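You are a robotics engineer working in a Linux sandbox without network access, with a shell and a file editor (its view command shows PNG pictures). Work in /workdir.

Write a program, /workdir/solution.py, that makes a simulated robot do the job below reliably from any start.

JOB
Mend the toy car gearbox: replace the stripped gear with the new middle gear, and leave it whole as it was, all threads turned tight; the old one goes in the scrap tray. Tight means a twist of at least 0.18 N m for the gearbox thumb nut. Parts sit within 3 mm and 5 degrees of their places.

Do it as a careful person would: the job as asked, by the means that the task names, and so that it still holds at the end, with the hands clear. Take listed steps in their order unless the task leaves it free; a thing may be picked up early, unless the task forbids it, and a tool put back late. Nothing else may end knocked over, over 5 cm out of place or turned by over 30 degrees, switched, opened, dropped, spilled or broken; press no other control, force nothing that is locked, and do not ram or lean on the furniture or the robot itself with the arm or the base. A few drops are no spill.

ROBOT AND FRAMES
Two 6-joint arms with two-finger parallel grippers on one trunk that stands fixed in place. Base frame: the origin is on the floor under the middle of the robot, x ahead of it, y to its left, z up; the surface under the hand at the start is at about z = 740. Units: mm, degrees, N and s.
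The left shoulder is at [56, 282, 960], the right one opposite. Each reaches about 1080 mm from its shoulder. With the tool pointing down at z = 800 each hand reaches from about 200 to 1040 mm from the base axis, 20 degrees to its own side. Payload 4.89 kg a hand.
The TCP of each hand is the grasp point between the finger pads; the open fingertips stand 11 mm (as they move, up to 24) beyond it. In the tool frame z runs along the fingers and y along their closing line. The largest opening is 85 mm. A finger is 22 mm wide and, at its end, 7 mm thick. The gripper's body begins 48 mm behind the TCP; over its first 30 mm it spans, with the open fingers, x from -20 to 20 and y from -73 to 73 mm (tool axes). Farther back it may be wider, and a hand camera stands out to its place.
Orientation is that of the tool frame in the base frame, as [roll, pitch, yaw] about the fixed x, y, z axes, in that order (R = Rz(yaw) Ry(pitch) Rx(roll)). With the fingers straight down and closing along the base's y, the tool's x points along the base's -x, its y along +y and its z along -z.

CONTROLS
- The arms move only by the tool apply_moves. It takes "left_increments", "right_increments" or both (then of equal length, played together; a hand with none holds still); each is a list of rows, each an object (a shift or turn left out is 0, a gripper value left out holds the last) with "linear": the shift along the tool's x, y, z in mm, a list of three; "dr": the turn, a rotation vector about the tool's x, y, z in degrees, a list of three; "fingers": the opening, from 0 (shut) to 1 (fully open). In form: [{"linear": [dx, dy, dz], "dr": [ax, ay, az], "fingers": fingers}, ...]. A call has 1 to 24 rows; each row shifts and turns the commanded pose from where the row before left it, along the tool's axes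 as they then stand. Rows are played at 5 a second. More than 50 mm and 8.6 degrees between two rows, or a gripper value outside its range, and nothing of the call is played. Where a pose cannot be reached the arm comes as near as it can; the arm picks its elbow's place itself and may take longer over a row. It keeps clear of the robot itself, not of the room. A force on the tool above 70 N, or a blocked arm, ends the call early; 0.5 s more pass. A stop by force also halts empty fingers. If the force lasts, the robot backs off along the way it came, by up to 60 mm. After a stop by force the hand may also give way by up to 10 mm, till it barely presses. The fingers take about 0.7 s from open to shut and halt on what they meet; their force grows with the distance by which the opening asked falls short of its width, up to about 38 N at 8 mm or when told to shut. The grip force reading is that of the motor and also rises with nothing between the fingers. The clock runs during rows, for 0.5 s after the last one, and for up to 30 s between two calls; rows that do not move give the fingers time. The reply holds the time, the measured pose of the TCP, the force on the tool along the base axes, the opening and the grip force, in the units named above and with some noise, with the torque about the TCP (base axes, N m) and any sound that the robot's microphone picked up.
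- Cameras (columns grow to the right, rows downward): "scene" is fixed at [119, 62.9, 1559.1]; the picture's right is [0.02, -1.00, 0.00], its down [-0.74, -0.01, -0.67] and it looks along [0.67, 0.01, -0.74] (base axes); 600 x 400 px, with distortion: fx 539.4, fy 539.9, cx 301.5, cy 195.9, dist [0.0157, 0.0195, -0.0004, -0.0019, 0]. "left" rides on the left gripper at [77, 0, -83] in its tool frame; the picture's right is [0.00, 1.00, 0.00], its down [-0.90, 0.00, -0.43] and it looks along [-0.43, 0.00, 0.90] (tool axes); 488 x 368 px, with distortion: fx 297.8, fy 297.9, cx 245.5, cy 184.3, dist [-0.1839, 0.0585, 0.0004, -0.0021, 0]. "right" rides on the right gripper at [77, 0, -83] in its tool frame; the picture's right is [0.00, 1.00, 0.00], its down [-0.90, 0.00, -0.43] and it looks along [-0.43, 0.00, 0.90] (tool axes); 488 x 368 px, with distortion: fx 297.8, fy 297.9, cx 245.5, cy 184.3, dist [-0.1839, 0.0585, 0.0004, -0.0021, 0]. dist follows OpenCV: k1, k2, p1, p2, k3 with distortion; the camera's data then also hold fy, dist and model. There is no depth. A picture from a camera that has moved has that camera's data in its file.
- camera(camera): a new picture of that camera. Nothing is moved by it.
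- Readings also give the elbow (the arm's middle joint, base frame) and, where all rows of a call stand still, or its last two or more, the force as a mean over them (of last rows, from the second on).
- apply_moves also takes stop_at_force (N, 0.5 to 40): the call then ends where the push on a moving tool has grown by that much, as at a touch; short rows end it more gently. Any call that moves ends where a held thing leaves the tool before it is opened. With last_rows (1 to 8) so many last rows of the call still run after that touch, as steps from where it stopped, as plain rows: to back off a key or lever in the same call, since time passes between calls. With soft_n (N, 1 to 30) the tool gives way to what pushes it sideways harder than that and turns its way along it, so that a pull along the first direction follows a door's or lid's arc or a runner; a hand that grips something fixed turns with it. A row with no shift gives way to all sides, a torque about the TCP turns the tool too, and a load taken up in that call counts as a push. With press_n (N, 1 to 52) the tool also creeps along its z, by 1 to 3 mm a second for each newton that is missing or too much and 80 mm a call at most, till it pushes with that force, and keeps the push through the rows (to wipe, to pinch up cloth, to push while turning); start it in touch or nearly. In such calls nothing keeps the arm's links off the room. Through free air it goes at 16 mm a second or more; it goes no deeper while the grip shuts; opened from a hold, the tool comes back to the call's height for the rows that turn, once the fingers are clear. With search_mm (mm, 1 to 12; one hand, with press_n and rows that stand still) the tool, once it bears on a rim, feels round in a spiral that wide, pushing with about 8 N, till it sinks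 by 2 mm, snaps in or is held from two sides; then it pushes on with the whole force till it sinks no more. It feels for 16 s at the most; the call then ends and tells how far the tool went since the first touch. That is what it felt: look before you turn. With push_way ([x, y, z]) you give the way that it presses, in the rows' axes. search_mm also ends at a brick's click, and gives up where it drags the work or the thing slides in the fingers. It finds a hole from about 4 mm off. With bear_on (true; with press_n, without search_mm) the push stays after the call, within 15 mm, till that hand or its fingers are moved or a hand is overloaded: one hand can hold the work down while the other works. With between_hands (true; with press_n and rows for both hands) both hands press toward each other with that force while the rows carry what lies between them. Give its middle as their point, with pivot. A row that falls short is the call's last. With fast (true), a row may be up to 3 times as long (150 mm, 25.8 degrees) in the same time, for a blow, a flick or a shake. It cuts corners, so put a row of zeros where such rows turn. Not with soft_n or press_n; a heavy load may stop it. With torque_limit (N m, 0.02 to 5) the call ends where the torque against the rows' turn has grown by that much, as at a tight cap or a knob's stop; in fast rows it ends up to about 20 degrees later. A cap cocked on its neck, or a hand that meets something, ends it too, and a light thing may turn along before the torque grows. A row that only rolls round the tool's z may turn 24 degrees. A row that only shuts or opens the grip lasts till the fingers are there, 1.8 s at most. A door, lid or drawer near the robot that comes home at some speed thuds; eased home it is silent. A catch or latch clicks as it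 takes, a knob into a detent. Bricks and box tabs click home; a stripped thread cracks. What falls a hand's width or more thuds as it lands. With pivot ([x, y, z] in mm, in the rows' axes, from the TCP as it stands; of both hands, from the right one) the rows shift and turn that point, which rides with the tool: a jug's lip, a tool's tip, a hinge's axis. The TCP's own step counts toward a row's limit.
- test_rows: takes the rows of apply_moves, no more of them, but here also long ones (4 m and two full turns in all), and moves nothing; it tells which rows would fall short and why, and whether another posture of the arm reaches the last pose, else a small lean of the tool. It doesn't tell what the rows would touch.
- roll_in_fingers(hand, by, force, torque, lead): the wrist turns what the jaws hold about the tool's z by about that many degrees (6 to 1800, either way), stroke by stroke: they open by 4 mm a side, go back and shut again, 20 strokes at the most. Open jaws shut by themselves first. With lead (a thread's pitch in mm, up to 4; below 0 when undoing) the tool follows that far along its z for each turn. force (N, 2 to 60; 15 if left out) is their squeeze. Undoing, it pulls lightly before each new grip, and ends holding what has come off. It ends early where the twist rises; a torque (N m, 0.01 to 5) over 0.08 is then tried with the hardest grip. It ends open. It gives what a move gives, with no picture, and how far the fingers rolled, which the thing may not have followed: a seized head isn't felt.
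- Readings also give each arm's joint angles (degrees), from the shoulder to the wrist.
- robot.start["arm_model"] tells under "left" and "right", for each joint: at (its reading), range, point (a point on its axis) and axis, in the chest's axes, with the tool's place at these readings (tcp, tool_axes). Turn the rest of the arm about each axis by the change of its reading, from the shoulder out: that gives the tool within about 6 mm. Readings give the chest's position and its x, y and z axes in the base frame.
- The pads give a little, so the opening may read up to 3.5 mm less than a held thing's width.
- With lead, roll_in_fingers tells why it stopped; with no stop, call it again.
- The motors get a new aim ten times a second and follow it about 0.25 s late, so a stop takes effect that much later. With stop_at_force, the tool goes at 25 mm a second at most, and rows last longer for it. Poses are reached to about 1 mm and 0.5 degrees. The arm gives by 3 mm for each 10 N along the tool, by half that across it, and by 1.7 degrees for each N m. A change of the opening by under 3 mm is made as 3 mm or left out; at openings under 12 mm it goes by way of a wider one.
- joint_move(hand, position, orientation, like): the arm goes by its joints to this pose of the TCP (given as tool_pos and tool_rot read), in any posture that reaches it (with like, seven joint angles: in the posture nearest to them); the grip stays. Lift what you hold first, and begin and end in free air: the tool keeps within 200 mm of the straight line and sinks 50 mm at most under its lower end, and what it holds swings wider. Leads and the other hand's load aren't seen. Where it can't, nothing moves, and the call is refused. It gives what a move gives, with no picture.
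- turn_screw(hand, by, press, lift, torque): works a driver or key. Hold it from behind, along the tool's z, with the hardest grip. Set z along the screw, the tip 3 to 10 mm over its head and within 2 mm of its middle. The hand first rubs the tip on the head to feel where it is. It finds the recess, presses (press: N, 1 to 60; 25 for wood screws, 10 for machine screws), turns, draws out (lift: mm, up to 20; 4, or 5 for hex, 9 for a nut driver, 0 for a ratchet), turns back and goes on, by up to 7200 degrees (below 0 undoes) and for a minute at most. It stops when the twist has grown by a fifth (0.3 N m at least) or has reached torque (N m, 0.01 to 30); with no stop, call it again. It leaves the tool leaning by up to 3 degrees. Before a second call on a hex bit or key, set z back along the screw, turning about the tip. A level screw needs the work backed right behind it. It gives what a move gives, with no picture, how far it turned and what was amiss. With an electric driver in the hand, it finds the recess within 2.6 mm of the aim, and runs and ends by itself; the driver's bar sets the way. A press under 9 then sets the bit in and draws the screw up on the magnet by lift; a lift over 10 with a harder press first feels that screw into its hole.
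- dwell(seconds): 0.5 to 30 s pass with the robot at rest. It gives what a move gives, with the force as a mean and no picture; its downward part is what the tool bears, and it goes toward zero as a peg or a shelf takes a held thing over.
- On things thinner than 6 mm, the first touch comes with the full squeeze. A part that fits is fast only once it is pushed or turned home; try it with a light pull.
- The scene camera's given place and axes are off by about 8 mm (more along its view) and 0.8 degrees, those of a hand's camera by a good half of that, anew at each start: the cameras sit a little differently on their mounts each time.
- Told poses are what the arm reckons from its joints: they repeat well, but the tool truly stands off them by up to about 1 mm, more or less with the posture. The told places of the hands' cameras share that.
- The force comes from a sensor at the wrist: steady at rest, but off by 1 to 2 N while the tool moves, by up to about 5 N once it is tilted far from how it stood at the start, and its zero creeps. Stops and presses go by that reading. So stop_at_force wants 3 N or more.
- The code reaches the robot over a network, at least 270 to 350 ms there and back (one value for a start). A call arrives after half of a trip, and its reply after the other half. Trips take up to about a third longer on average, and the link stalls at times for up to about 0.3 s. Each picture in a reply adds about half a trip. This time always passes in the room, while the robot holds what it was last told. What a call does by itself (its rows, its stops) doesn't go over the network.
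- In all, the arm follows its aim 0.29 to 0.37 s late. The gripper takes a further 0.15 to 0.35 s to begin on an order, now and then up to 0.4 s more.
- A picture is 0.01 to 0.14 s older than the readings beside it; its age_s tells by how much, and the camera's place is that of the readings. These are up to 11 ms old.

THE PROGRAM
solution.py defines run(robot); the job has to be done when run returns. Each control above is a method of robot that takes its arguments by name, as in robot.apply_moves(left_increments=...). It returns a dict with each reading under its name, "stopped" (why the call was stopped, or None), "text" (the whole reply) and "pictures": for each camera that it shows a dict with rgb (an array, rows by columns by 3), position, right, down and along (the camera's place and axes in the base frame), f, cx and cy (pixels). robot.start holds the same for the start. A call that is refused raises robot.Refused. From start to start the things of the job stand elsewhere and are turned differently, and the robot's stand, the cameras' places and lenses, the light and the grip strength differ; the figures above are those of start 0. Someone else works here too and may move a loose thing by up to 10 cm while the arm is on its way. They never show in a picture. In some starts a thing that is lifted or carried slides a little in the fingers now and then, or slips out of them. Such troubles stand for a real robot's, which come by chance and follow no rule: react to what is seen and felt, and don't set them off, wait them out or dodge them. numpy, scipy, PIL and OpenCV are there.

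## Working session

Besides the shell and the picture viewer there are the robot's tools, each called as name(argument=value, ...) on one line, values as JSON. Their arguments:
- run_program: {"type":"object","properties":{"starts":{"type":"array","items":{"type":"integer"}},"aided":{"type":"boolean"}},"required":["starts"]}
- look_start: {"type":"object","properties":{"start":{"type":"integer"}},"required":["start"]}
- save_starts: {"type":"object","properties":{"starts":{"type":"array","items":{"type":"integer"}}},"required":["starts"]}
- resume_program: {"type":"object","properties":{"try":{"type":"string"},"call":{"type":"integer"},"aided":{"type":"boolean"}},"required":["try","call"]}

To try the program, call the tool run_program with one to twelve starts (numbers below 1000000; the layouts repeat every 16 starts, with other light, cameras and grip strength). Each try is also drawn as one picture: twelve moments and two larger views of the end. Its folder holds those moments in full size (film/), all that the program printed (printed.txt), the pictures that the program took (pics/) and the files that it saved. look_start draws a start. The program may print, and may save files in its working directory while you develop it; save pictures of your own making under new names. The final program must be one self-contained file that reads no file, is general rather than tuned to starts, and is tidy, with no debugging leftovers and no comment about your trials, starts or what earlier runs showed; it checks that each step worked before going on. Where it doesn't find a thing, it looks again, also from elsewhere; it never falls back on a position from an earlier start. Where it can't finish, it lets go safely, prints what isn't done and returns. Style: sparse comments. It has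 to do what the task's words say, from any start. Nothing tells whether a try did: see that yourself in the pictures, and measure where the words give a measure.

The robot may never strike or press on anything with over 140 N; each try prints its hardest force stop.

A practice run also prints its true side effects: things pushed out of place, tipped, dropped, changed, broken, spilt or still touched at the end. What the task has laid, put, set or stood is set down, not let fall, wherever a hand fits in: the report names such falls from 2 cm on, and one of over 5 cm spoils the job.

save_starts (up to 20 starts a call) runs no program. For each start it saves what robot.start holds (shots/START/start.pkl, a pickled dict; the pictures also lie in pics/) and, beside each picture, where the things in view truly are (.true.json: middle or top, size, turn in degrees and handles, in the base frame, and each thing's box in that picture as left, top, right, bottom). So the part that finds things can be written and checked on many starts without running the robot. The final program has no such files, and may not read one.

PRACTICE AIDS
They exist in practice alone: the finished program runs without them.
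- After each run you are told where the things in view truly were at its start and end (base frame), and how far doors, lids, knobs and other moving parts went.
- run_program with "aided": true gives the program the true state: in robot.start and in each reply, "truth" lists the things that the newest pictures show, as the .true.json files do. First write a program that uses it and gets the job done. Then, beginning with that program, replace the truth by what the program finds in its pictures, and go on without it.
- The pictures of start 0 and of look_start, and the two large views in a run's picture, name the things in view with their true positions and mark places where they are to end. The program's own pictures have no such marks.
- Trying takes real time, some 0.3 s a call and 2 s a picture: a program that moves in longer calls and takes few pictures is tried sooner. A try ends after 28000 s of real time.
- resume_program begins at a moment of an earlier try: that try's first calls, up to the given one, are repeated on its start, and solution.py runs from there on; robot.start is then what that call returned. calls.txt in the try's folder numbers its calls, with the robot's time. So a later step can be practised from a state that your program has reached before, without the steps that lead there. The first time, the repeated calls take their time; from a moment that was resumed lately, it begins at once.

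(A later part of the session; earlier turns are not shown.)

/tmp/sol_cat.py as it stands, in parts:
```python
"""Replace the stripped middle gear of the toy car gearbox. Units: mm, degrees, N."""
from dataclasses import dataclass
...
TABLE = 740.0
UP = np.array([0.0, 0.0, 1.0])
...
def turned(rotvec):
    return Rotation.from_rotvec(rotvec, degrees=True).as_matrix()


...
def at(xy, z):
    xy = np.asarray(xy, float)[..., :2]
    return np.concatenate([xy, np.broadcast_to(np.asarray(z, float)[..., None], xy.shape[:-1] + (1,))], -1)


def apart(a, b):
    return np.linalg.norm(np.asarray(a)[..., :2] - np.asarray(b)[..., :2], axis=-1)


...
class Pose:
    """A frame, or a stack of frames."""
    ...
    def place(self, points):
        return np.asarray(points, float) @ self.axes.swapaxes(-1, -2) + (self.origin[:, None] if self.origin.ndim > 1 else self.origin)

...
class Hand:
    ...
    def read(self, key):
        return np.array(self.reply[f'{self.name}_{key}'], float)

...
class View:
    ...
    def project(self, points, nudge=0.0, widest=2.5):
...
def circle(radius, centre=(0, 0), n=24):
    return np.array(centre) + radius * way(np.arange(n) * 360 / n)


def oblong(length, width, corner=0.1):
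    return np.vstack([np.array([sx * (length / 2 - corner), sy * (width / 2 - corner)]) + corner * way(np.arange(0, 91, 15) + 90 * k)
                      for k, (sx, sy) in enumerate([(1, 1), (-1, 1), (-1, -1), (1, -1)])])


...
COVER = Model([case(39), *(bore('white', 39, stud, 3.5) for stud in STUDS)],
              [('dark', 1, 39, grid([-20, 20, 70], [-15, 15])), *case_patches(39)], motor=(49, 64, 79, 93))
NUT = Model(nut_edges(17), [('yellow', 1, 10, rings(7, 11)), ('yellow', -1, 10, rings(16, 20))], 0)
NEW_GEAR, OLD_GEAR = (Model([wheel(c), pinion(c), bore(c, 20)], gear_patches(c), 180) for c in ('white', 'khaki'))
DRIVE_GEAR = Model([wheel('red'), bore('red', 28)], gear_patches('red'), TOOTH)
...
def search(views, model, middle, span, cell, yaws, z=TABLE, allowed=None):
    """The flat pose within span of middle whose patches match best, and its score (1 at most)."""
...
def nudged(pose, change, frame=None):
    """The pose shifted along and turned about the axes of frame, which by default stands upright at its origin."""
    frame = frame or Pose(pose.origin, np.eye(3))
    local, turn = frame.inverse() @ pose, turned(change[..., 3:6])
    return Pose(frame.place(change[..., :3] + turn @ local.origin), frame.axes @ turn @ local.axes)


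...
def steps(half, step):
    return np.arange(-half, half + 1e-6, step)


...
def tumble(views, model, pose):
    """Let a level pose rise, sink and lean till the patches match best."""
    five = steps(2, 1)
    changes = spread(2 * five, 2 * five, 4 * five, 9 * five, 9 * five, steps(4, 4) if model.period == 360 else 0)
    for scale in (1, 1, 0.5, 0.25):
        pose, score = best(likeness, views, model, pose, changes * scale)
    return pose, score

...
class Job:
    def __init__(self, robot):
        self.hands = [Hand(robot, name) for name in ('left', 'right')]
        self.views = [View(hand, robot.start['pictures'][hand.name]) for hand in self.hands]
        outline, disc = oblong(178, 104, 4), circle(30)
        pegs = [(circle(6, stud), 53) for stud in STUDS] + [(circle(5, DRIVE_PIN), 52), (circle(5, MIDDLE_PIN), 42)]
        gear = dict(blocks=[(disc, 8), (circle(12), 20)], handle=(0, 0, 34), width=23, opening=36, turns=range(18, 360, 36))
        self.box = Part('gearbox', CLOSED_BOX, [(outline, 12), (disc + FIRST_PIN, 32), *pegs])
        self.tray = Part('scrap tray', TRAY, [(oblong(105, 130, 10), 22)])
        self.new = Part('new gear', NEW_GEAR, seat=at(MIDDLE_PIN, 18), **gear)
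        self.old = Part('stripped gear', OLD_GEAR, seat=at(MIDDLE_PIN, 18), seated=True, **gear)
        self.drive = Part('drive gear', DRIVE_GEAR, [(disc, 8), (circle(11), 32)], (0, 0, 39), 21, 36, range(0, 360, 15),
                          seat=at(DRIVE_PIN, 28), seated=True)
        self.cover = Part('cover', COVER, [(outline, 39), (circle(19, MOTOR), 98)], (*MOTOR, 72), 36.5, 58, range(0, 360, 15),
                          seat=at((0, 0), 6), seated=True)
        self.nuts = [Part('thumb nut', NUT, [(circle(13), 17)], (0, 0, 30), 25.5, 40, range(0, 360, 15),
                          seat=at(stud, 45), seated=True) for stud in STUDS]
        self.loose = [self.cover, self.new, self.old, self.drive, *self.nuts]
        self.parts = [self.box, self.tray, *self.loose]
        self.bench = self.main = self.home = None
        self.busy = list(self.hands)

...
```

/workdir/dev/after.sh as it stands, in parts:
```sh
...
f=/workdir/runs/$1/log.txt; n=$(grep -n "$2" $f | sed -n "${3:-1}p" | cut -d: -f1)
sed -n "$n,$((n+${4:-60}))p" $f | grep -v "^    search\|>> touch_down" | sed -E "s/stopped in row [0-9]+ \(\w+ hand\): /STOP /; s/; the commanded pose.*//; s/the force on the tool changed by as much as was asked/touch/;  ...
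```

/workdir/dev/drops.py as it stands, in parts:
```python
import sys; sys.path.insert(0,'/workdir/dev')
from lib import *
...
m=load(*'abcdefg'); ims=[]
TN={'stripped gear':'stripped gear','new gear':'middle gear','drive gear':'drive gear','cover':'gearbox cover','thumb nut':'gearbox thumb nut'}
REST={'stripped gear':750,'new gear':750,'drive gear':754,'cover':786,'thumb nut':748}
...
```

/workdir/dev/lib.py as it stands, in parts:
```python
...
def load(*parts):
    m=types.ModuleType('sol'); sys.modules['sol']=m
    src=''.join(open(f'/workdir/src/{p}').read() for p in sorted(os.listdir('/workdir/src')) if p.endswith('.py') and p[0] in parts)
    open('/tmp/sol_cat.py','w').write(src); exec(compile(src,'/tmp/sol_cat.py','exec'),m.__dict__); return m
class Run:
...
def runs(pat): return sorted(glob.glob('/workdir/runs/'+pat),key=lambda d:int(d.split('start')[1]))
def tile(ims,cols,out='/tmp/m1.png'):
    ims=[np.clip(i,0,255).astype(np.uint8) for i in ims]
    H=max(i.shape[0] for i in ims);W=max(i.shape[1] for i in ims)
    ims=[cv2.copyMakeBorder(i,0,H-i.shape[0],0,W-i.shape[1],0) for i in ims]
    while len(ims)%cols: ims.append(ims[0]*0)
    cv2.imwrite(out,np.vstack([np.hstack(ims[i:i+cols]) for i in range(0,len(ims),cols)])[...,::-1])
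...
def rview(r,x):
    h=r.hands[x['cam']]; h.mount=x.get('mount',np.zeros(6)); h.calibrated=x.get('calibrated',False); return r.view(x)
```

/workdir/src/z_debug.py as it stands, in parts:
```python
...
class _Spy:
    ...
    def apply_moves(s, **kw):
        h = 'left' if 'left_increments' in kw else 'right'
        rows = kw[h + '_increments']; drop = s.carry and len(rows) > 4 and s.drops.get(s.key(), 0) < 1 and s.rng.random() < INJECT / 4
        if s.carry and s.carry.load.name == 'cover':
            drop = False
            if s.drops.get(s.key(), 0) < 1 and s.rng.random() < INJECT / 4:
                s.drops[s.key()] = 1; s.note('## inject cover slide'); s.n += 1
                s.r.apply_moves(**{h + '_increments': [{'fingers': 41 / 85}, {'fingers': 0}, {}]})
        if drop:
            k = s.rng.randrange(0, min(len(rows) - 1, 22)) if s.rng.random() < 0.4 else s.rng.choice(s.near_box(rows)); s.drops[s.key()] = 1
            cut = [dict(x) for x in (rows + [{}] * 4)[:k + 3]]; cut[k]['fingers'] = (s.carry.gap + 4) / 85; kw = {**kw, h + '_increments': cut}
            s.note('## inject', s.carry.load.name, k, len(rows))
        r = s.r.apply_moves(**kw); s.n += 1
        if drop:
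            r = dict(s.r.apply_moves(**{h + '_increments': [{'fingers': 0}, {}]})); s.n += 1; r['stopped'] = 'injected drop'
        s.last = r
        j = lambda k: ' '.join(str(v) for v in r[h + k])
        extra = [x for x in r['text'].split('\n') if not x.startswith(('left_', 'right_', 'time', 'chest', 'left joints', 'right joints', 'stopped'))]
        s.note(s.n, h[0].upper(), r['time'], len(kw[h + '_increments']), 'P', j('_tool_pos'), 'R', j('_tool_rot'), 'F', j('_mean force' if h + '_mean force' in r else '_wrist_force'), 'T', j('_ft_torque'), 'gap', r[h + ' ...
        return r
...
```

View /tmp/m1.png

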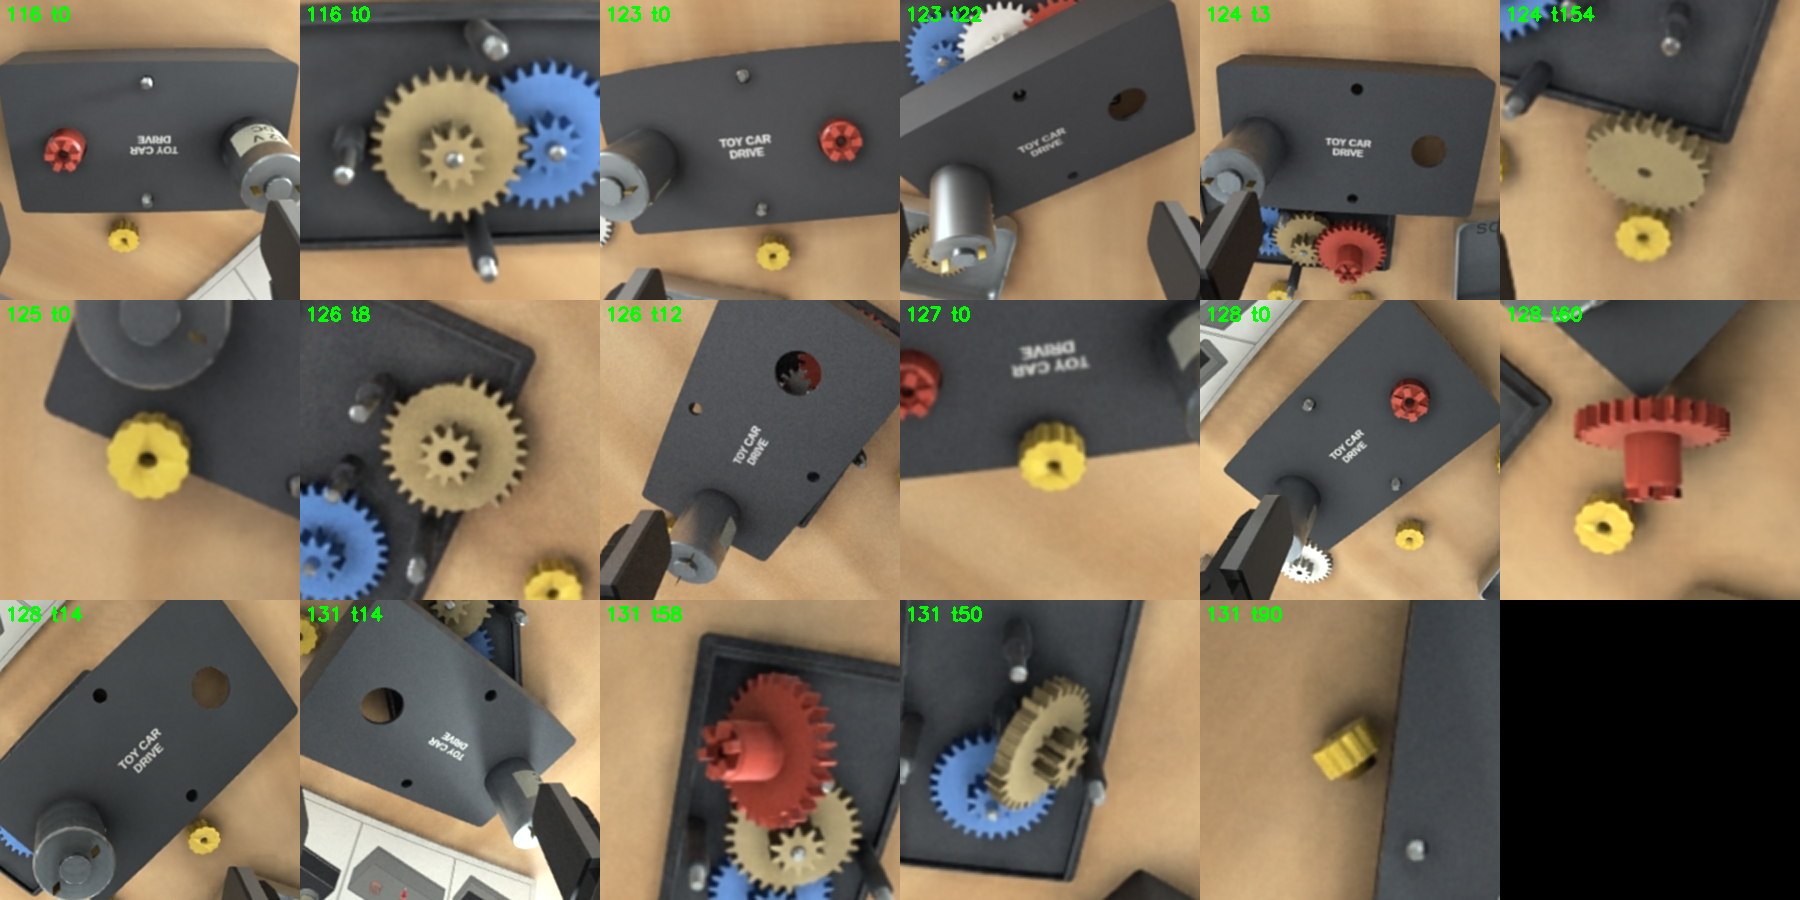

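```bash
cd /workdir && f() { sed -n "$2p" runs/$1/log.txt | sed -E "s/, 'scrap[^']*'//; s/ T [-0-9. ]+ gap/ gap/; s/stopped in row [0-9]+ \(\w+ hand\): /STOP /; s/the force on the tool changed.*/touch/; s/'(middl|drive|cover|strip)[^']*',? ?//g" | grep -v "^    search" | cut -c1-170; echo; }; n=$(grep -n 'nut does not lie level' runs/027_start123/log.txt | head -1 | cut -d: -f1); f 027_start123 "$((n-22)),$((n+32))"; grep -n "^##\|^!!" runs/027_start123/log.txt | head; grep -o "'nut [^']*'" runs/027_start123/log.txt | uniq | awk '!s[$0]++' | tr '\n' ' '
```

```text
410 camera right ['base 651 -214 766 y-135 t0', 'nut 607 -171 752 y45 t90', 'nut 678 -242 793 y47 t0', ]
    fit NUT (602.8 -163.0 740.0 y-44.9 t0.0) -> (603.4 -163.2 740.0 y-44.9 t0.0) share 0.03
    fit NUT (587.8 -151.0 740.0 y-44.9 t0.0) -> (587.8 -151.0 740.0 y-44.9 t0.0) share 0.00
>> look_about right thumb nut
411 R 958.3 6 P 587.7 -148.1 899.3 R 180.0 -0.2 -46.0 F 0.3 0.7 -0.2 gap 85.3 0.1  
412 camera right ['base 651 -214 766 y-135 t0', 'nut 607 -171 752 y45 t90', 'nut 678 -242 793 y47 t0', ]
413 R 963.3 18 P 587.7 -148.0 899.4 R -179.8 0.0 -165.9 F -1.4 0.4 0.3 gap 85.3 0.0  
414 camera right ['base 651 -214 766 y-135 t0', 'nut 607 -171 752 y45 t90', 'nut 678 -242 793 y47 t0', ]
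415 R 968.5 18 P 587.8 -148.0 899.5 R -179.8 0.0 74.2 F -0.8 0.2 0.2 gap 85.3 0.0  
416 camera right ['base 651 -214 766 y-135 t0', 'nut 607 -171 752 y45 t90', 'nut 678 -242 793 y47 t0', ]
    fit NUT (610.6 -173.5 740.0 y-44.9 t0.0) -> (609.1 -172.6 740.0 y-44.9 t0.0) share 0.09
    fit NUT (590.1 -149.5 740.0 y-44.9 t0.0) -> (590.0 -149.4 740.0 y-44.9 t0.0) share 0.00
    tumble NUT (607.8 -172.0 749.0 y-44.9 t0.0) -> (608.8 -172.0 743.0 y-44.2 t0.0) score 0.74
!! take_hold Setback('the thumb nut does not lie level')
>> tidy 
>> look_about right thumb nut
417 R 970.8 3 P 608.6 -172.2 899.4 R -179.8 0.0 71.4 F -0.6 0.5 -0.6 gap 85.3 0.0  
418 camera right ['base 651 -214 766 y-135 t0', 'nut 607 -171 752 y45 t90', 'nut 678 -242 793 y47 t0', ]
419 R 976.1 19 P 608.5 -172.0 899.5 R 179.9 -0.1 -168.4 F -1.1 1.2 0.3 gap 85.3 0.2  
420 camera right ['base 651 -214 766 y-135 t0', 'nut 607 -171 752 y45 t90', 'nut 678 -242 793 y47 t0', ]
421 R 981.2 18 P 608.6 -171.8 899.7 R 179.9 0.1 -48.6 F 0.4 0.8 0.0 gap 85.3 0.0  
422 camera right ['base 651 -214 766 y-135 t0', 'nut 607 -171 752 y45 t90', 'nut 678 -242 793 y47 t0', ]
    fit NUT (609.6 -172.7 740.0 y-44.2 t0.0) -> (609.4 -172.7 740.0 y-44.2 t0.0) share 0.19
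    fit NUT (609.6 -172.7 740.0 y-44.2 t0.0) -> (609.4 -172.7 740.0 y-44.2 t0.0) share 0.19
    tumble NUT (608.8 -172.0 749.0 y-44.2 t0.0) -> (605.8 -168.5 745.0 y-44.2 t27.1) score 0.68
>> take_hold right thumb nut
423 R 984.6 8 P 627.7 -193.0 834.1 R -170.2 25.5 -27.1 F -1.2 -1.4 -0.8 gap 52.5 0.0  
424 R 986.4 4 P 627.3 -193.8 811.7 R -170.8 25.6 -27.5 F -2.73 -0.9 7.84 gap 52.7 2.2  
425 R 987.7 8 P 627.7 -193.8 812.0 R -171.1 25.6 -27.7 F -2.9 0.4 2.9 gap 52.5 0.0 STOP touch
426 R 988.9 9 P 628.2 -193.5 812.2 R -170.9 25.6 -27.5 F -2.7 0.7 1.9 gap 52.5 0.1 STOP touch
427 R 990.9 3 P 628.1 -194.4 812.7 R -170.4 25.6 -27.3 F -2.4 -0.66 2.2 gap 48.3 0.6  
428 R 992.7 4 P 627.9 -194.4 854.0 R -170.2 25.5 -27.2 F -0.1 -0.1 -1.2 gap 48.3 0.1  
!! take_hold Setback('the fingers did not get hold of the thumb nut')
>> tidy 
429 R 994.3 3 P 627.8 -194.4 853.8 R -170.2 25.6 -27.2 F 0.05 -0.32 -1.04 gap 48.3 0.1  
430 R 996.1 4 P 627.9 -194.4 895.6 R -170.2 25.6 -27.2 F -0.9 0.3 -0.5 gap 48.3 0.0  
>> look_about right thumb nut
431 R 998.7 8 P 606.3 -169.0 897.3 R -179.8 -0.3 -47.8 F 0.0 0.3 1.0 gap 85.3 0.1  

149:## inject cover slide
151:!! set_aside Setback('the cover slipped out of the fingers')
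182:!! take_hold Setback('the fingers did not get hold of the cover')
442:## inject cover slide
444:!! put_in Setback('the cover slipped out of the fingers')
686:!! take_hold Setback('the thumb nut does not lie level')
713:!! take_hold Setback('the fingers did not get hold of the thumb nut')
742:!! take_hold Setback('the fingers did not get hold of the thumb nut')
771:!! take_hold Setback('the fingers did not get hold of the thumb nut')
800:!! take_hold Setback('the fingers did not get hold of the thumb nut')
'nut 624 -191 793 y-140 t0' 'nut 675 -252 793 y-140 t0' 'nut 624 -191 793 y-139 t0' 'nut 804 -180 748 y72 t0' 'nut 588 -149 748 y-15 t0' 'nut 608 -172 752 y46 t90' 'nut 607 -171 752 y45 t90' 'nut 836 -129 748 y73 t0' 'nut 678 -243 814 y58 t0' 'nut 678 -242 793 y47 t0' 'nut 679 -241 793 y47 t0' 'nut 686 -238 793 y46 t0' 'nut 687 -237 793 y46 t0' 'nut 688 -236 793 y46 t0' 
```

```bash
cd /workdir && cat > dev/cases.py <<'E'
import sys; sys.path.insert(0,'/workdir/dev')
from lib import *
TN={'stripped gear':'stripped gear','new gear':'middle gear','drive gear':'drive gear','cover':'gearbox cover','thumb nut':'gearbox thumb nut'}
def cases(m,pats=('02[2-9]_*','03?_*')):
    """(run, name, shots, truth) of each look_about round in which the part was near the middle; one per resting pose"""
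    out=[]
    for pat in pats:
      for d in runs(pat):
        if 'look_about' not in open(d+'/log.txt').read(): continue
        r=Run(m,d); S=[x for x in r.shots if x['tag'].startswith('look_about')]; seen=set(); i=0
        while i+2<len(S):
            g=S[i:i+3]; P=[np.array(x['read'][x['cam']+'_tool_pos']) for x in g]
            if g[2]['n']-g[0]['n']>7 or max(m.apart(p,P[0]) for p in P)>25 or abs(P[0][2]-P[2][2])>45 or P[0][2]>1000: i+=1; continue
            i+=3; name=g[0]['tag'].split(' ',2)[2]
            if name not in TN: continue
            ts=[t for x in g for t in x['truth'] or [] if t['name']==TN[name]]
            if not ts: continue
            t=min(ts,key=lambda t:m.apart(t['centre'],P[0])); key=(name,*np.round(np.array(t['centre'])/3),round(t['tilt']/4))
            if key in seen or m.apart(t['centre'],P[0])>(80 if name=='cover' else 45): continue
            seen.add(key); out.append((r,d[-12:].strip('/s'),name,g,t))
    return out
if __name__=='__main__':
    m=load(*'abcdefg'); ims=[]
    C=cases(m); print(len(C))
    for r,d,name,g,t in C:
        print(d,name,t['centre'],t['tilt'],end=' | ')
        if name=='thumb nut' and t['tilt']>30 and len(ims)<60:
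            row=[]
            for x in g:
                v=rview(r,x); c=v.project(np.array([t['centre']]))[0].astype(int); h=28
                for im in (v.rgb,v.colours['yellow'][...,None]*np.array([255,255,255.])*v.clear[...,None]):
                    o=cv2.copyMakeBorder(np.clip(im,0,255),200,200,200,200,0)[c[1]+200-h:c[1]+200+h,c[0]+200-h:c[0]+200+h]
                    o=cv2.resize(o,(140,140),interpolation=cv2.INTER_CUBIC); ims.append(o)
            cv2.putText(ims[-6],'t%d'%t['tilt'],(2,14),0,0.5,(0,255,0),1)
    tile(ims,12)
E
python3 dev/cases.py
```

```text
92
023_start0 stripped gear [722.0, 58.0, 750.0] 0 | 024_start0 thumb nut [799.0, 51.0, 793.0] 0 | 024_start0 cover [725.0, -98.0, 805.0] 13 | 024_start0 drive gear [716.0, -27.0, 761.0] 16 | 024_start0 stripped gear [642.0, 106.0, 764.0] 21 | 024_start0 drive gear [757.0, -30.0, 777.0] 47 | 024_start0 cover [740.0, -81.0, 805.0] 13 | 024_start0 thumb nut [797.0, 30.0, 799.0] 0 | 024_start1 cover [636.0, -120.0, 804.0] 12 | 024_start1 thumb nut [469.0, -196.0, 752.0] 90 | 024_start2 drive gear [537.0, 28.0, 754.0] 0 | 024_start2 cover [677.0, 149.0, 786.0] 0 | 024_start2 thumb nut [758.0, 112.0, 752.0] 90 | 022_start3 stripped gear [889.0, -79.0, 750.0] 0 | 022_start3 stripped gear [844.0, -37.0, 750.0] 0 | 022_start3 stripped gear [848.0, -43.0, 750.0] 0 | 024_start3 stripped gear [782.0, 25.0, 756.0] 180 | 024_start3 stripped gear [776.0, 27.0, 756.0] 180 | 024_start3 stripped gear [778.0, 29.0, 756.0] 180 | 024_start3 stripped gear [779.0, 29.0, 756.0] 180 | 023_start3 stripped gear [839.0, 88.0, 761.0] 25 | 024_start4 stripped gear [465.0, -75.0, 772.0] 0 | 024_start5 thumb nut [869.0, -42.0, 794.0] 0 | 024_start5 thumb nut [782.0, -41.0, 795.0] 9 | 024_start5 cover [699.0, 25.0, 786.0] 0 | 024_start5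 stripped gear [649.0, -151.0, 754.0] 0 | 024_start5 cover [752.0, 19.0, 803.0] 10 | 023_start5 stripped gear [739.0, -89.0, 750.0] 0 | 023_start5 cover [607.0, -3.0, 786.0] 0 | 024_start6 thumb nut [764.0, -122.0, 751.0] 34 | 024_start6 thumb nut [604.0, -128.0, 748.0] 0 | 024_start7 drive gear [553.0, -102.0, 754.0] 0 | 024_start7 thumb nut [623.0, -5.0, 752.0] 90 | 024_start7 thumb nut [628.0, -6.0, 752.0] 90 | 023_start9 stripped gear [533.0, 16.0, 750.0] 0 | 024_start10 cover [712.0, 55.0, 802.0] 21 | 024_start10 stripped gear [631.0, -8.0, 759.0] 21 | 024_start10 stripped gear [648.0, -200.0, 750.0] 0 | 024_start10 cover [678.0, 168.0, 786.0] 0 | 024_start10 thumb nut [686.0, -6.0, 748.0] 0 | 024_start10 thumb nut [727.0, -170.0, 752.0] 90 | 024_start10 thumb nut [727.0, -169.0, 752.0] 90 | 024_start10 thumb nut [748.0, -120.0, 752.0] 90 | 023_start11 drive gear [728.0, -195.0, 765.0] 0 | 023_start12 stripped gear [538.0, -94.0, 750.0] 0 | 024_start13 thumb nut [623.0, -108.0, 799.0] 0 | 024_start13 thumb nut [609.0, -13.0, 793.0] 0 | 024_start13 drive gear [563.0, -95.0, 782.0] 0 | 024_start13 new gear [594.0, -105.0, 773.0] 43 | 024_start13 drive gear [517.0, -193.0, 754.0] 0 | 024_start13 thumb nut [671.0, 50.0, 748.0] 0 | 024_start15 thumb nut [541.0, 174.0, 751.0] 44 | 024_start15 drive gear [469.0, -35.0, 761.0] 15 | 025_start107 cover [377.0, -109.0, 786.0] 0 | 027_start116 cover [624.0, -90.0, 793.0] 0 | 027_start116 stripped gear [610.0, -88.0, 768.0] 0 | 027_start123 cover [652.0, -219.0, 793.0] 0 | 027_start123 cover [649.0, -214.0, 793.0] 0 | 027_start123 cover [587.0, -202.0, 803.0] 22 | 027_start123 thumb nut [607.0, -171.0, 752.0] 90 | 027_start124 thumb nut [521.0, 21.0, 752.0] 90 | 027_start124 cover [660.0, -155.0, 789.0] 3 | 027_start124 cover [664.0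, -156.0, 791.0] 3 | 027_start124 stripped gear [560.0, -23.0, 753.0] 154 | 027_start124 stripped gear [555.0, -28.0, 753.0] 157 | 027_start124 stripped gear [550.0, -32.0, 753.0] 157 | 027_start124 stripped gear [535.0, -42.0, 750.0] 180 | 027_start124 stripped gear [564.0, -32.0, 750.0] 180 | 027_start124 stripped gear [553.0, -38.0, 750.0] 180 | 027_start124 stripped gear [585.0, -33.0, 750.0] 180 | 027_start124 stripped gear [576.0, -43.0, 750.0] 180 | 027_start125 thumb nut [626.0, -164.0, 748.0] 0 | 027_start125 thumb nut [631.0, -3.0, 793.0] 0 | 027_start125 thumb nut [693.0, 62.0, 748.0] 0 | 027_start126 stripped gear [613.0, 20.0, 760.0] 8 | 027_start126 drive gear [540.0, -110.0, 754.0] 0 | 027_start126 cover [691.0, 55.0, 807.0] 12 | 027_start127 thumb nut [480.0, 118.0, 752.0] 90 | 027_start128 cover [815.0, 3.0, 793.0] 0 | 027_start128 drive gear [671.0, -22.0, 772.0] 60 | 027_start128 drive gear [666.0, -18.0, 771.0] 51 | 027_start128 cover [753.0, -63.0, 807.0] 14 | 027_start131 cover [680.0, -23.0, 807.0] 14 | 027_start131 drive gear [781.0, 63.0, 778.0] 58 | 027_start131 stripped gear [773.0, -6.0, 774.0] 50 | 027_start131 stripped gear [786.0, 9.0, 771.0] 37 | 027_start131 stripped gear [797.0, 13.0, 759.0] 7 | 027_start131 cover [671.0, -176.0, 786.0] 0 | 027_start131 thumb nut [732.0, 89.0, 752.0] 90 | 027_start131 thumb nut [731.0, 86.0, 752.0] 90 | 027_start131 thumb nut [728.0, 83.0, 752.0] 90 | 027_start131 thumb nut [729.0, 82.0, 752.0] 90 | 
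```

View /tmp/m1.png

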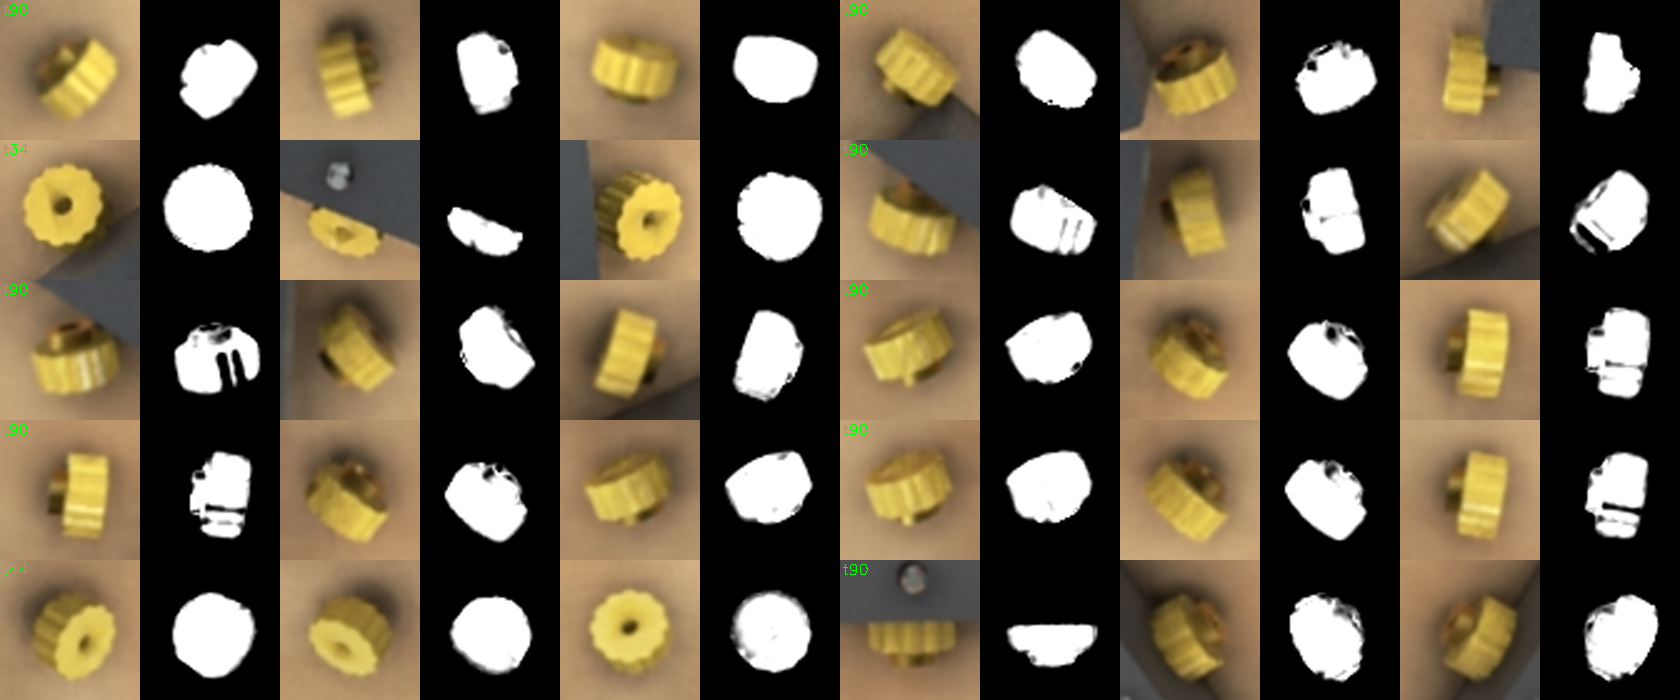

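```bash
cd /workdir && cat > /tmp/t2.py <<'E'
import sys,time; sys.path.insert(0,'/workdir/dev')
from cases import *
m=load(*'abcdefg'); from sol import *
SOL={'thumb nut':('yellow',[(circle(12.4,n=12),6,17),(circle(6.5,n=12),0,6)],NUT,8.5),
 'stripped gear':('khaki',[(circle(28.5,n=16),0,8),(circle(10.5,n=12),8,20)],OLD_GEAR,10),
 'new gear':('white',[(circle(28.5,n=16),0,8),(circle(10.5,n=12),8,20)],NEW_GEAR,10),
 'drive gear':('red',[(circle(28.5,n=16),0,8),(circle(10.5,n=12),8,28)],DRIVE_GEAR,14),
 'cover':('dark',[(oblong(178,104)[::7],0,39)],COVER,46.5)}
DARK=float(sys.argv[2]) if len(sys.argv)>2 else 0.7
def overlap(views,colour,solids,poses):
    scores=np.zeros(len(poses.origin))
    for view in views:
        gain=(2*view.colours[colour]-1+(DARK*view.colours['dark'] if colour!='dark' else 0))*view.clear
        pixels=[view.project(poses.place(np.vstack([at(o,a),at(o,b)])),widest=np.inf) for o,a,b in solids]
        allp=np.concatenate(pixels,1); lo=np.clip(allp.min((0,1)),0,gain.shape[::-1]).astype(int); hi=np.clip(allp.max((0,1))+2,0,gain.shape[::-1]).astype(int)
        crop=gain[lo[1]:hi[1],lo[0]:hi[0]]
        if not crop.size: continue
        for k in range(len(scores)):
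            mask=np.zeros(crop.shape,np.uint8)
            for p in pixels: cv2.fillConvexPoly(mask,cv2.convexHull(((p[k]-lo)*16).astype(np.int32)),1,shift=4)
            scores[k]+=crop[mask>0].sum()
    return scores
def tumble2(views,colour,solids,pose,cover):
    rng=np.random.default_rng(0); o,a,b=solids[0]; mid=UP*(a+b)/2
    def climb(pose,spreads):
        for mm,deg in spreads:
            ch=rng.normal(size=(150,6))*[mm,mm,1.5*mm,deg,deg,deg/3*cover]; ch[0]=0
            P=nudged(pose,ch,Pose(pose.place(mid),np.eye(3))); s=overlap(views,colour,solids,P); k=s.argmax(); pose=Pose(P.origin[k],P.axes[k])
        return pose,s[k]
    if cover: return climb(pose,[(5,10),(5,10),(3,6),(3,6),(2,3),(1,2)])
    pose,_=climb(pose,[(3,50),(3,50),(3,25),(2,25),(2,12)])
    flipped=pose@Pose(2*mid,turned([180,0,0]))
    r=[climb(p,[(2,12),(1.5,8),(1,5),(0.5,3)]) for p in (pose,flipped)]
    best=max(r,key=lambda h:h[1]); return best[0],abs(r[0][1]-r[1][1])/best[1]
ims=[]
for r,d,name,g,t in cases(m):
    if sys.argv[1] not in name: continue
    colour,solids,model,cz=SOL[name]; V=[rview(r,x) for x in g]; P=np.array(g[0]['read'][g[0]['cam']+'_tool_pos'])
    c0=np.array(t['centre']); yaws=t['yaw']+steps(30,3) if name=='cover' else [0]
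    p0,s0=max((search(V,model,c0+[3,-4,0],30,2,yaws,z) for z in TABLE+np.arange(0,55,9)),key=lambda h:h[1])
    t0=time.time(); p,s=tumble2(V,colour,solids,p0,name=='cover'); dt=time.time()-t0
    po=tumble(V,model,p0)[0]
    print('%s %-8s true t%3d | flat %.2f | new t%3d err %s margin %.3f | old t%3d err %s %.1fs'%(d,name[:8],t['tilt'],s0,p.tilt,np.round(p.place([0,0,cz])-c0).astype(int),s,po.tilt,np.round(po.place([0,0,cz])-c0).astype(int),dt))
E
python3 /tmp/t2.py nut > /tmp/o1 & python3 /tmp/t2.py gear > /tmp/o2; wait; cat /tmp/o1 /tmp/o2
```

```text
024_start0 thumb nu true t  0 | flat 0.65 | new t172 err [ 0 -1  8] margin 0.001 | old t 12 err [0 0 4] 0.1s
024_start0 thumb nu true t  0 | flat 0.80 | new t179 err [0 0 8] margin 0.002 | old t  0 err [0 0 4] 0.1s
024_start1 thumb nu true t 90 | flat 0.71 | new t 90 err [ 0 -1  0] margin 0.068 | old t 33 err [ 1 -1  0] 0.1s
024_start2 thumb nu true t 90 | flat 0.65 | new t 87 err [0 1 3] margin 0.058 | old t 23 err [1 0 1] 0.1s
024_start5 thumb nu true t  0 | flat 0.79 | new t  6 err [0 0 0] margin 0.000 | old t  3 err [-1  0  3] 0.1s
024_start5 thumb nu true t  9 | flat 0.76 | new t165 err [1 0 6] margin 0.001 | old t  5 err [-1  0  3] 0.1s
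024_start6 thumb nu true t 34 | flat 0.67 | new t157 err [ 1 -1  6] margin 0.010 | old t 39 err [ 3 -3  9] 0.1s
024_start6 thumb nu true t  0 | flat 0.79 | new t143 err [ 2 -1  8] margin 0.001 | old t  2 err [0 0 5] 0.1s
024_start7 thumb nu true t 90 | flat 0.62 | new t 91 err [ 0 -1  2] margin 0.112 | old t 28 err [-2  0  2] 0.1s
024_start7 thumb nu true t 90 | flat 0.62 | new t 89 err [ 0 -1  2] margin 0.109 | old t 33 err [-2 -1  2] 0.1s
024_start10 thumb nu true t  0 | flat 0.80 | new t178 err [ 0 -1  7] margin 0.003 | old t  6 err [1 0 3] 0.1s
024_start10 thumb nu true t 90 | flat 0.68 | new t 93 err [1 1 1] margin 0.016 | old t 36 err [ 2 -1  2] 0.1s
024_start10 thumb nu true t 90 | flat 0.66 | new t 90 err [1 0 1] margin 0.128 | old t 37 err [ 2 -1  3] 0.1s
024_start10 thumb nu true t 90 | flat 0.66 | new t 91 err [1 0 1] margin 0.031 | old t 34 err [ 1 -1  1] 0.1s
024_start13 thumb nu true t  0 | flat 0.78 | new t161 err [0 0 7] margin 0.013 | old t  6 err [-1  0  2] 0.1s
024_start13 thumb nu true t  0 | flat 0.76 | new t175 err [0 0 7] margin 0.005 | old t  7 err [ 0 -1  2] 0.1s
024_start13 thumb nu true t  0 | flat 0.79 | new t  9 err [0 0 1] margin 0.003 | old t  2 err [0 0 3] 0.1s
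024_start15 thumb nu true t 44 | flat 0.80 | new t 44 err [-1  0  0] margin 0.010 | old t  2 err [ 0  0 -2] 0.1s
027_start123 thumb nu true t 90 | flat 0.61 | new t 95 err [1 1 2] margin 0.029 | old t 14 err [ 2 -1  1] 0.1s
027_start124 thumb nu true t 90 | flat 0.69 | new t 91 err [0 0 2] margin 0.100 | old t 25 err [-1  2  1] 0.1s
027_start125 thumb nu true t  0 | flat 0.80 | new t158 err [2 1 8] margin 0.007 | old t  4 err [0 0 6] 0.1s
027_start125 thumb nu true t  0 | flat 0.78 | new t150 err [ 2 -1  8] margin 0.001 | old t  9 err [ 0 -1  6] 0.1s
027_start125 thumb nu true t  0 | flat 0.80 | new t142 err [ 2 -1  7] margin 0.003 | old t  7 err [ 0 -1  5] 0.1s
027_start127 thumb nu true t 90 | flat 0.64 | new t 89 err [0 0 1] margin 0.121 | old t 27 err [0 3 5] 0.1s
027_start131 thumb nu true t 90 | flat 0.63 | new t 74 err [0 1 2] margin 0.012 | old t 33 err [-1  2  7] 0.1s
027_start131 thumb nu true t 90 | flat 0.64 | new t 90 err [0 1 4] margin 0.021 | old t 28 err [2 2 3] 0.1s
027_start131 thumb nu true t 90 | flat 0.63 | new t 88 err [0 1 4] margin 0.092 | old t 38 err [1 2 5] 0.1s
027_start131 thumb nu true t 90 | flat 0.65 | new t 89 err [0 0 3] margin 0.080 | old t 37 err [1 2 4] 0.1s
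023_start0 stripped true t  0 | flat 0.74 | new t158 err [ -1   0 -14] margin 0.001 | old t 13 err [ 0 -3 -1] 0.2s
024_start0 drive ge true t 16 | flat 0.80 | new t 21 err [0 2 0] margin 0.000 | old t 15 err [0 0 2] 0.2s
024_start0 stripped true t 21 | flat 0.70 | new t153 err [  3  -2 -12] margin 0.001 | old t 22 err [-1  3 -2] 0.2s
024_start0 drive ge true t 47 | flat 0.64 | new t 45 err [0 0 0] margin 0.071 | old t 36 err [ 0 -1  1] 0.2s
024_start2 drive ge true t  0 | flat 0.82 | new t  8 err [-2  1 -2] margin 0.001 | old t  6 err [-2  1  0] 0.2s
022_start3 stripped true t  0 | flat 0.74 | new t 25 err [ 1 -4 10] margin 0.000 | old t 15 err [ 0 -3 10] 0.2s
022_start3 stripped true t  0 | flat 0.78 | new t157 err [ -1   1 -13] margin 0.000 | old t 13 err [ 0 -2 -2] 0.2s
022_start3 stripped true t  0 | flat 0.78 | new t158 err [  0   2 -13] margin 0.002 | old t 13 err [ 2 -2 -1] 0.2s
024_start3 stripped true t180 | flat 0.80 | new t170 err [-2  2  1] margin 0.003 | old t  7 err [ 0  0 13] 0.2s
024_start3 stripped true t180 | flat 0.79 | new t168 err [-1  2  0] margin 0.000 | old t 10 err [ 0 -1 16] 0.2s
024_start3 stripped true t180 | flat 0.80 | new t166 err [-2  1  1] margin 0.001 | old t  5 err [-1  1 14] 0.2s
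024_start3 stripped true t180 | flat 0.80 | new t173 err [-1  2  1] margin 0.001 | old t  7 err [ 1  2 13] 0.2s
023_start3 stripped true t 25 | flat 0.68 | new t151 err [  5   1 -10] margin 0.002 | old t 23 err [0 3 1] 0.2s
024_start4 stripped true t  0 | flat 0.72 | new t 21 err [-4 -1 -4] margin 0.000 | old t  3 err [ 1  1 -2] 0.2s
024_start5 stripped true t  0 | flat 0.72 | new t  8 err [-1  1  7] margin 0.000 | old t  7 err [1 0 3] 0.2s
023_start5 stripped true t  0 | flat 0.76 | new t 23 err [-4  2 -3] margin 0.003 | old t 12 err [ 2 -1 -2] 0.1s
024_start7 drive ge true t  0 | flat 0.82 | new t169 err [ -2   0 -20] margin 0.002 | old t  0 err [0 0 1] 0.2s
023_start9 stripped true t  0 | flat 0.76 | new t159 err [ -1   0 -12] margin 0.002 | old t 10 err [ 2  1 -1] 0.2s
024_start10 stripped true t 21 | flat 0.74 | new t152 err [  6   1 -12] margin 0.003 | old t 23 err [1 0 0] 0.2s
024_start10 stripped true t  0 | flat 0.73 | new t154 err [  0   0 -15] margin 0.000 | old t 13 err [ 4  1 -2] 0.2s
023_start11 drive ge true t  0 | flat 0.82 | new t  4 err [-2  0 -1] margin 0.004 | old t  2 err [0 0 0] 0.2s
023_start12 stripped true t  0 | flat 0.75 | new t155 err [  1   0 -12] margin 0.001 | old t 17 err [ 2 -4 -1] 0.2s
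024_start13 drive ge true t  0 | flat 0.81 | new t  1 err [-1  0  1] margin 0.000 | old t  2 err [-1 -1  1] 0.2s
024_start13 new gear true t 43 | flat 0.54 | new t 47 err [1 0 0] margin 0.012 | old t 38 err [ 2 -1  0] 0.2s
024_start13 drive ge true t  0 | flat 0.81 | new t170 err [  0   0 -21] margin 0.001 | old t  6 err [ 1 -2 -1] 0.1s
024_start15 drive ge true t 15 | flat 0.81 | new t160 err [  6   1 -19] margin 0.001 | old t 15 err [-1  0  1] 0.2s
027_start116 stripped true t  0 | flat 0.79 | new t169 err [-3  0 -9] margin 0.001 | old t 11 err [2 2 0] 0.2s
027_start124 stripped true t154 | flat 0.72 | new t151 err [-1 -1  1] margin 0.001 | old t 22 err [-3  4 11] 0.2s
027_start124 stripped true t157 | flat 0.73 | new t 26 err [-1  5 10] margin 0.001 | old t 22 err [-1  6 11] 0.2s
027_start124 stripped true t157 | flat 0.74 | new t156 err [-1  0 -1] margin 0.002 | old t 22 err [-1  6 10] 0.2s
027_start124 stripped true t180 | flat 0.80 | new t 16 err [-2 -1 11] margin 0.001 | old t  9 err [-2  0 10] 0.2s
027_start124 stripped true t180 | flat 0.79 | new t 13 err [ 3 -1 12] margin 0.001 | old t  5 err [ 0  1 11] 0.2s
027_start124 stripped true t180 | flat 0.80 | new t 16 err [-2 -2 10] margin 0.001 | old t 11 err [-2  0 12] 0.2s
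027_start124 stripped true t180 | flat 0.79 | new t169 err [ 0 -1  0] margin 0.002 | old t  6 err [ 2  0 12] 0.2s
027_start124 stripped true t180 | flat 0.80 | new t 13 err [-2 -1 12] margin 0.000 | old t  8 err [-2 -1 11] 0.2s
027_start126 stripped true t  8 | flat 0.75 | new t163 err [ -1   0 -13] margin 0.000 | old t 20 err [ 2 -2  0] 0.2s
027_start126 drive ge true t  0 | flat 0.81 | new t 14 err [-4  0 -1] margin 0.002 | old t  7 err [-2  0 -1] 0.2s
027_start128 drive ge true t 60 | flat 0.57 | new t 62 err [ 0 -1  0] margin 0.126 | old t 49 err [0 0 2] 0.1s
027_start128 drive ge true t 51 | flat 0.61 | new t 53 err [ 1 -1  1] margin 0.089 | old t 43 err [-1 -1  1] 0.2s
027_start131 drive ge true t 58 | flat 0.59 | new t 55 err [0 1 0] margin 0.062 | old t 48 err [0 0 2] 0.2s
027_start131 stripped true t 50 | flat 0.57 | new t 51 err [1 1 2] margin 0.020 | old t 42 err [1 0 0] 0.2s
027_start131 stripped true t 37 | flat 0.66 | new t 38 err [0 1 0] margin 0.002 | old t 31 err [0 1 1] 0.2s
027_start131 stripped true t  7 | flat 0.81 | new t 13 err [0 2 1] margin 0.000 | old t  6 err [0 0 1] 0.2s
```

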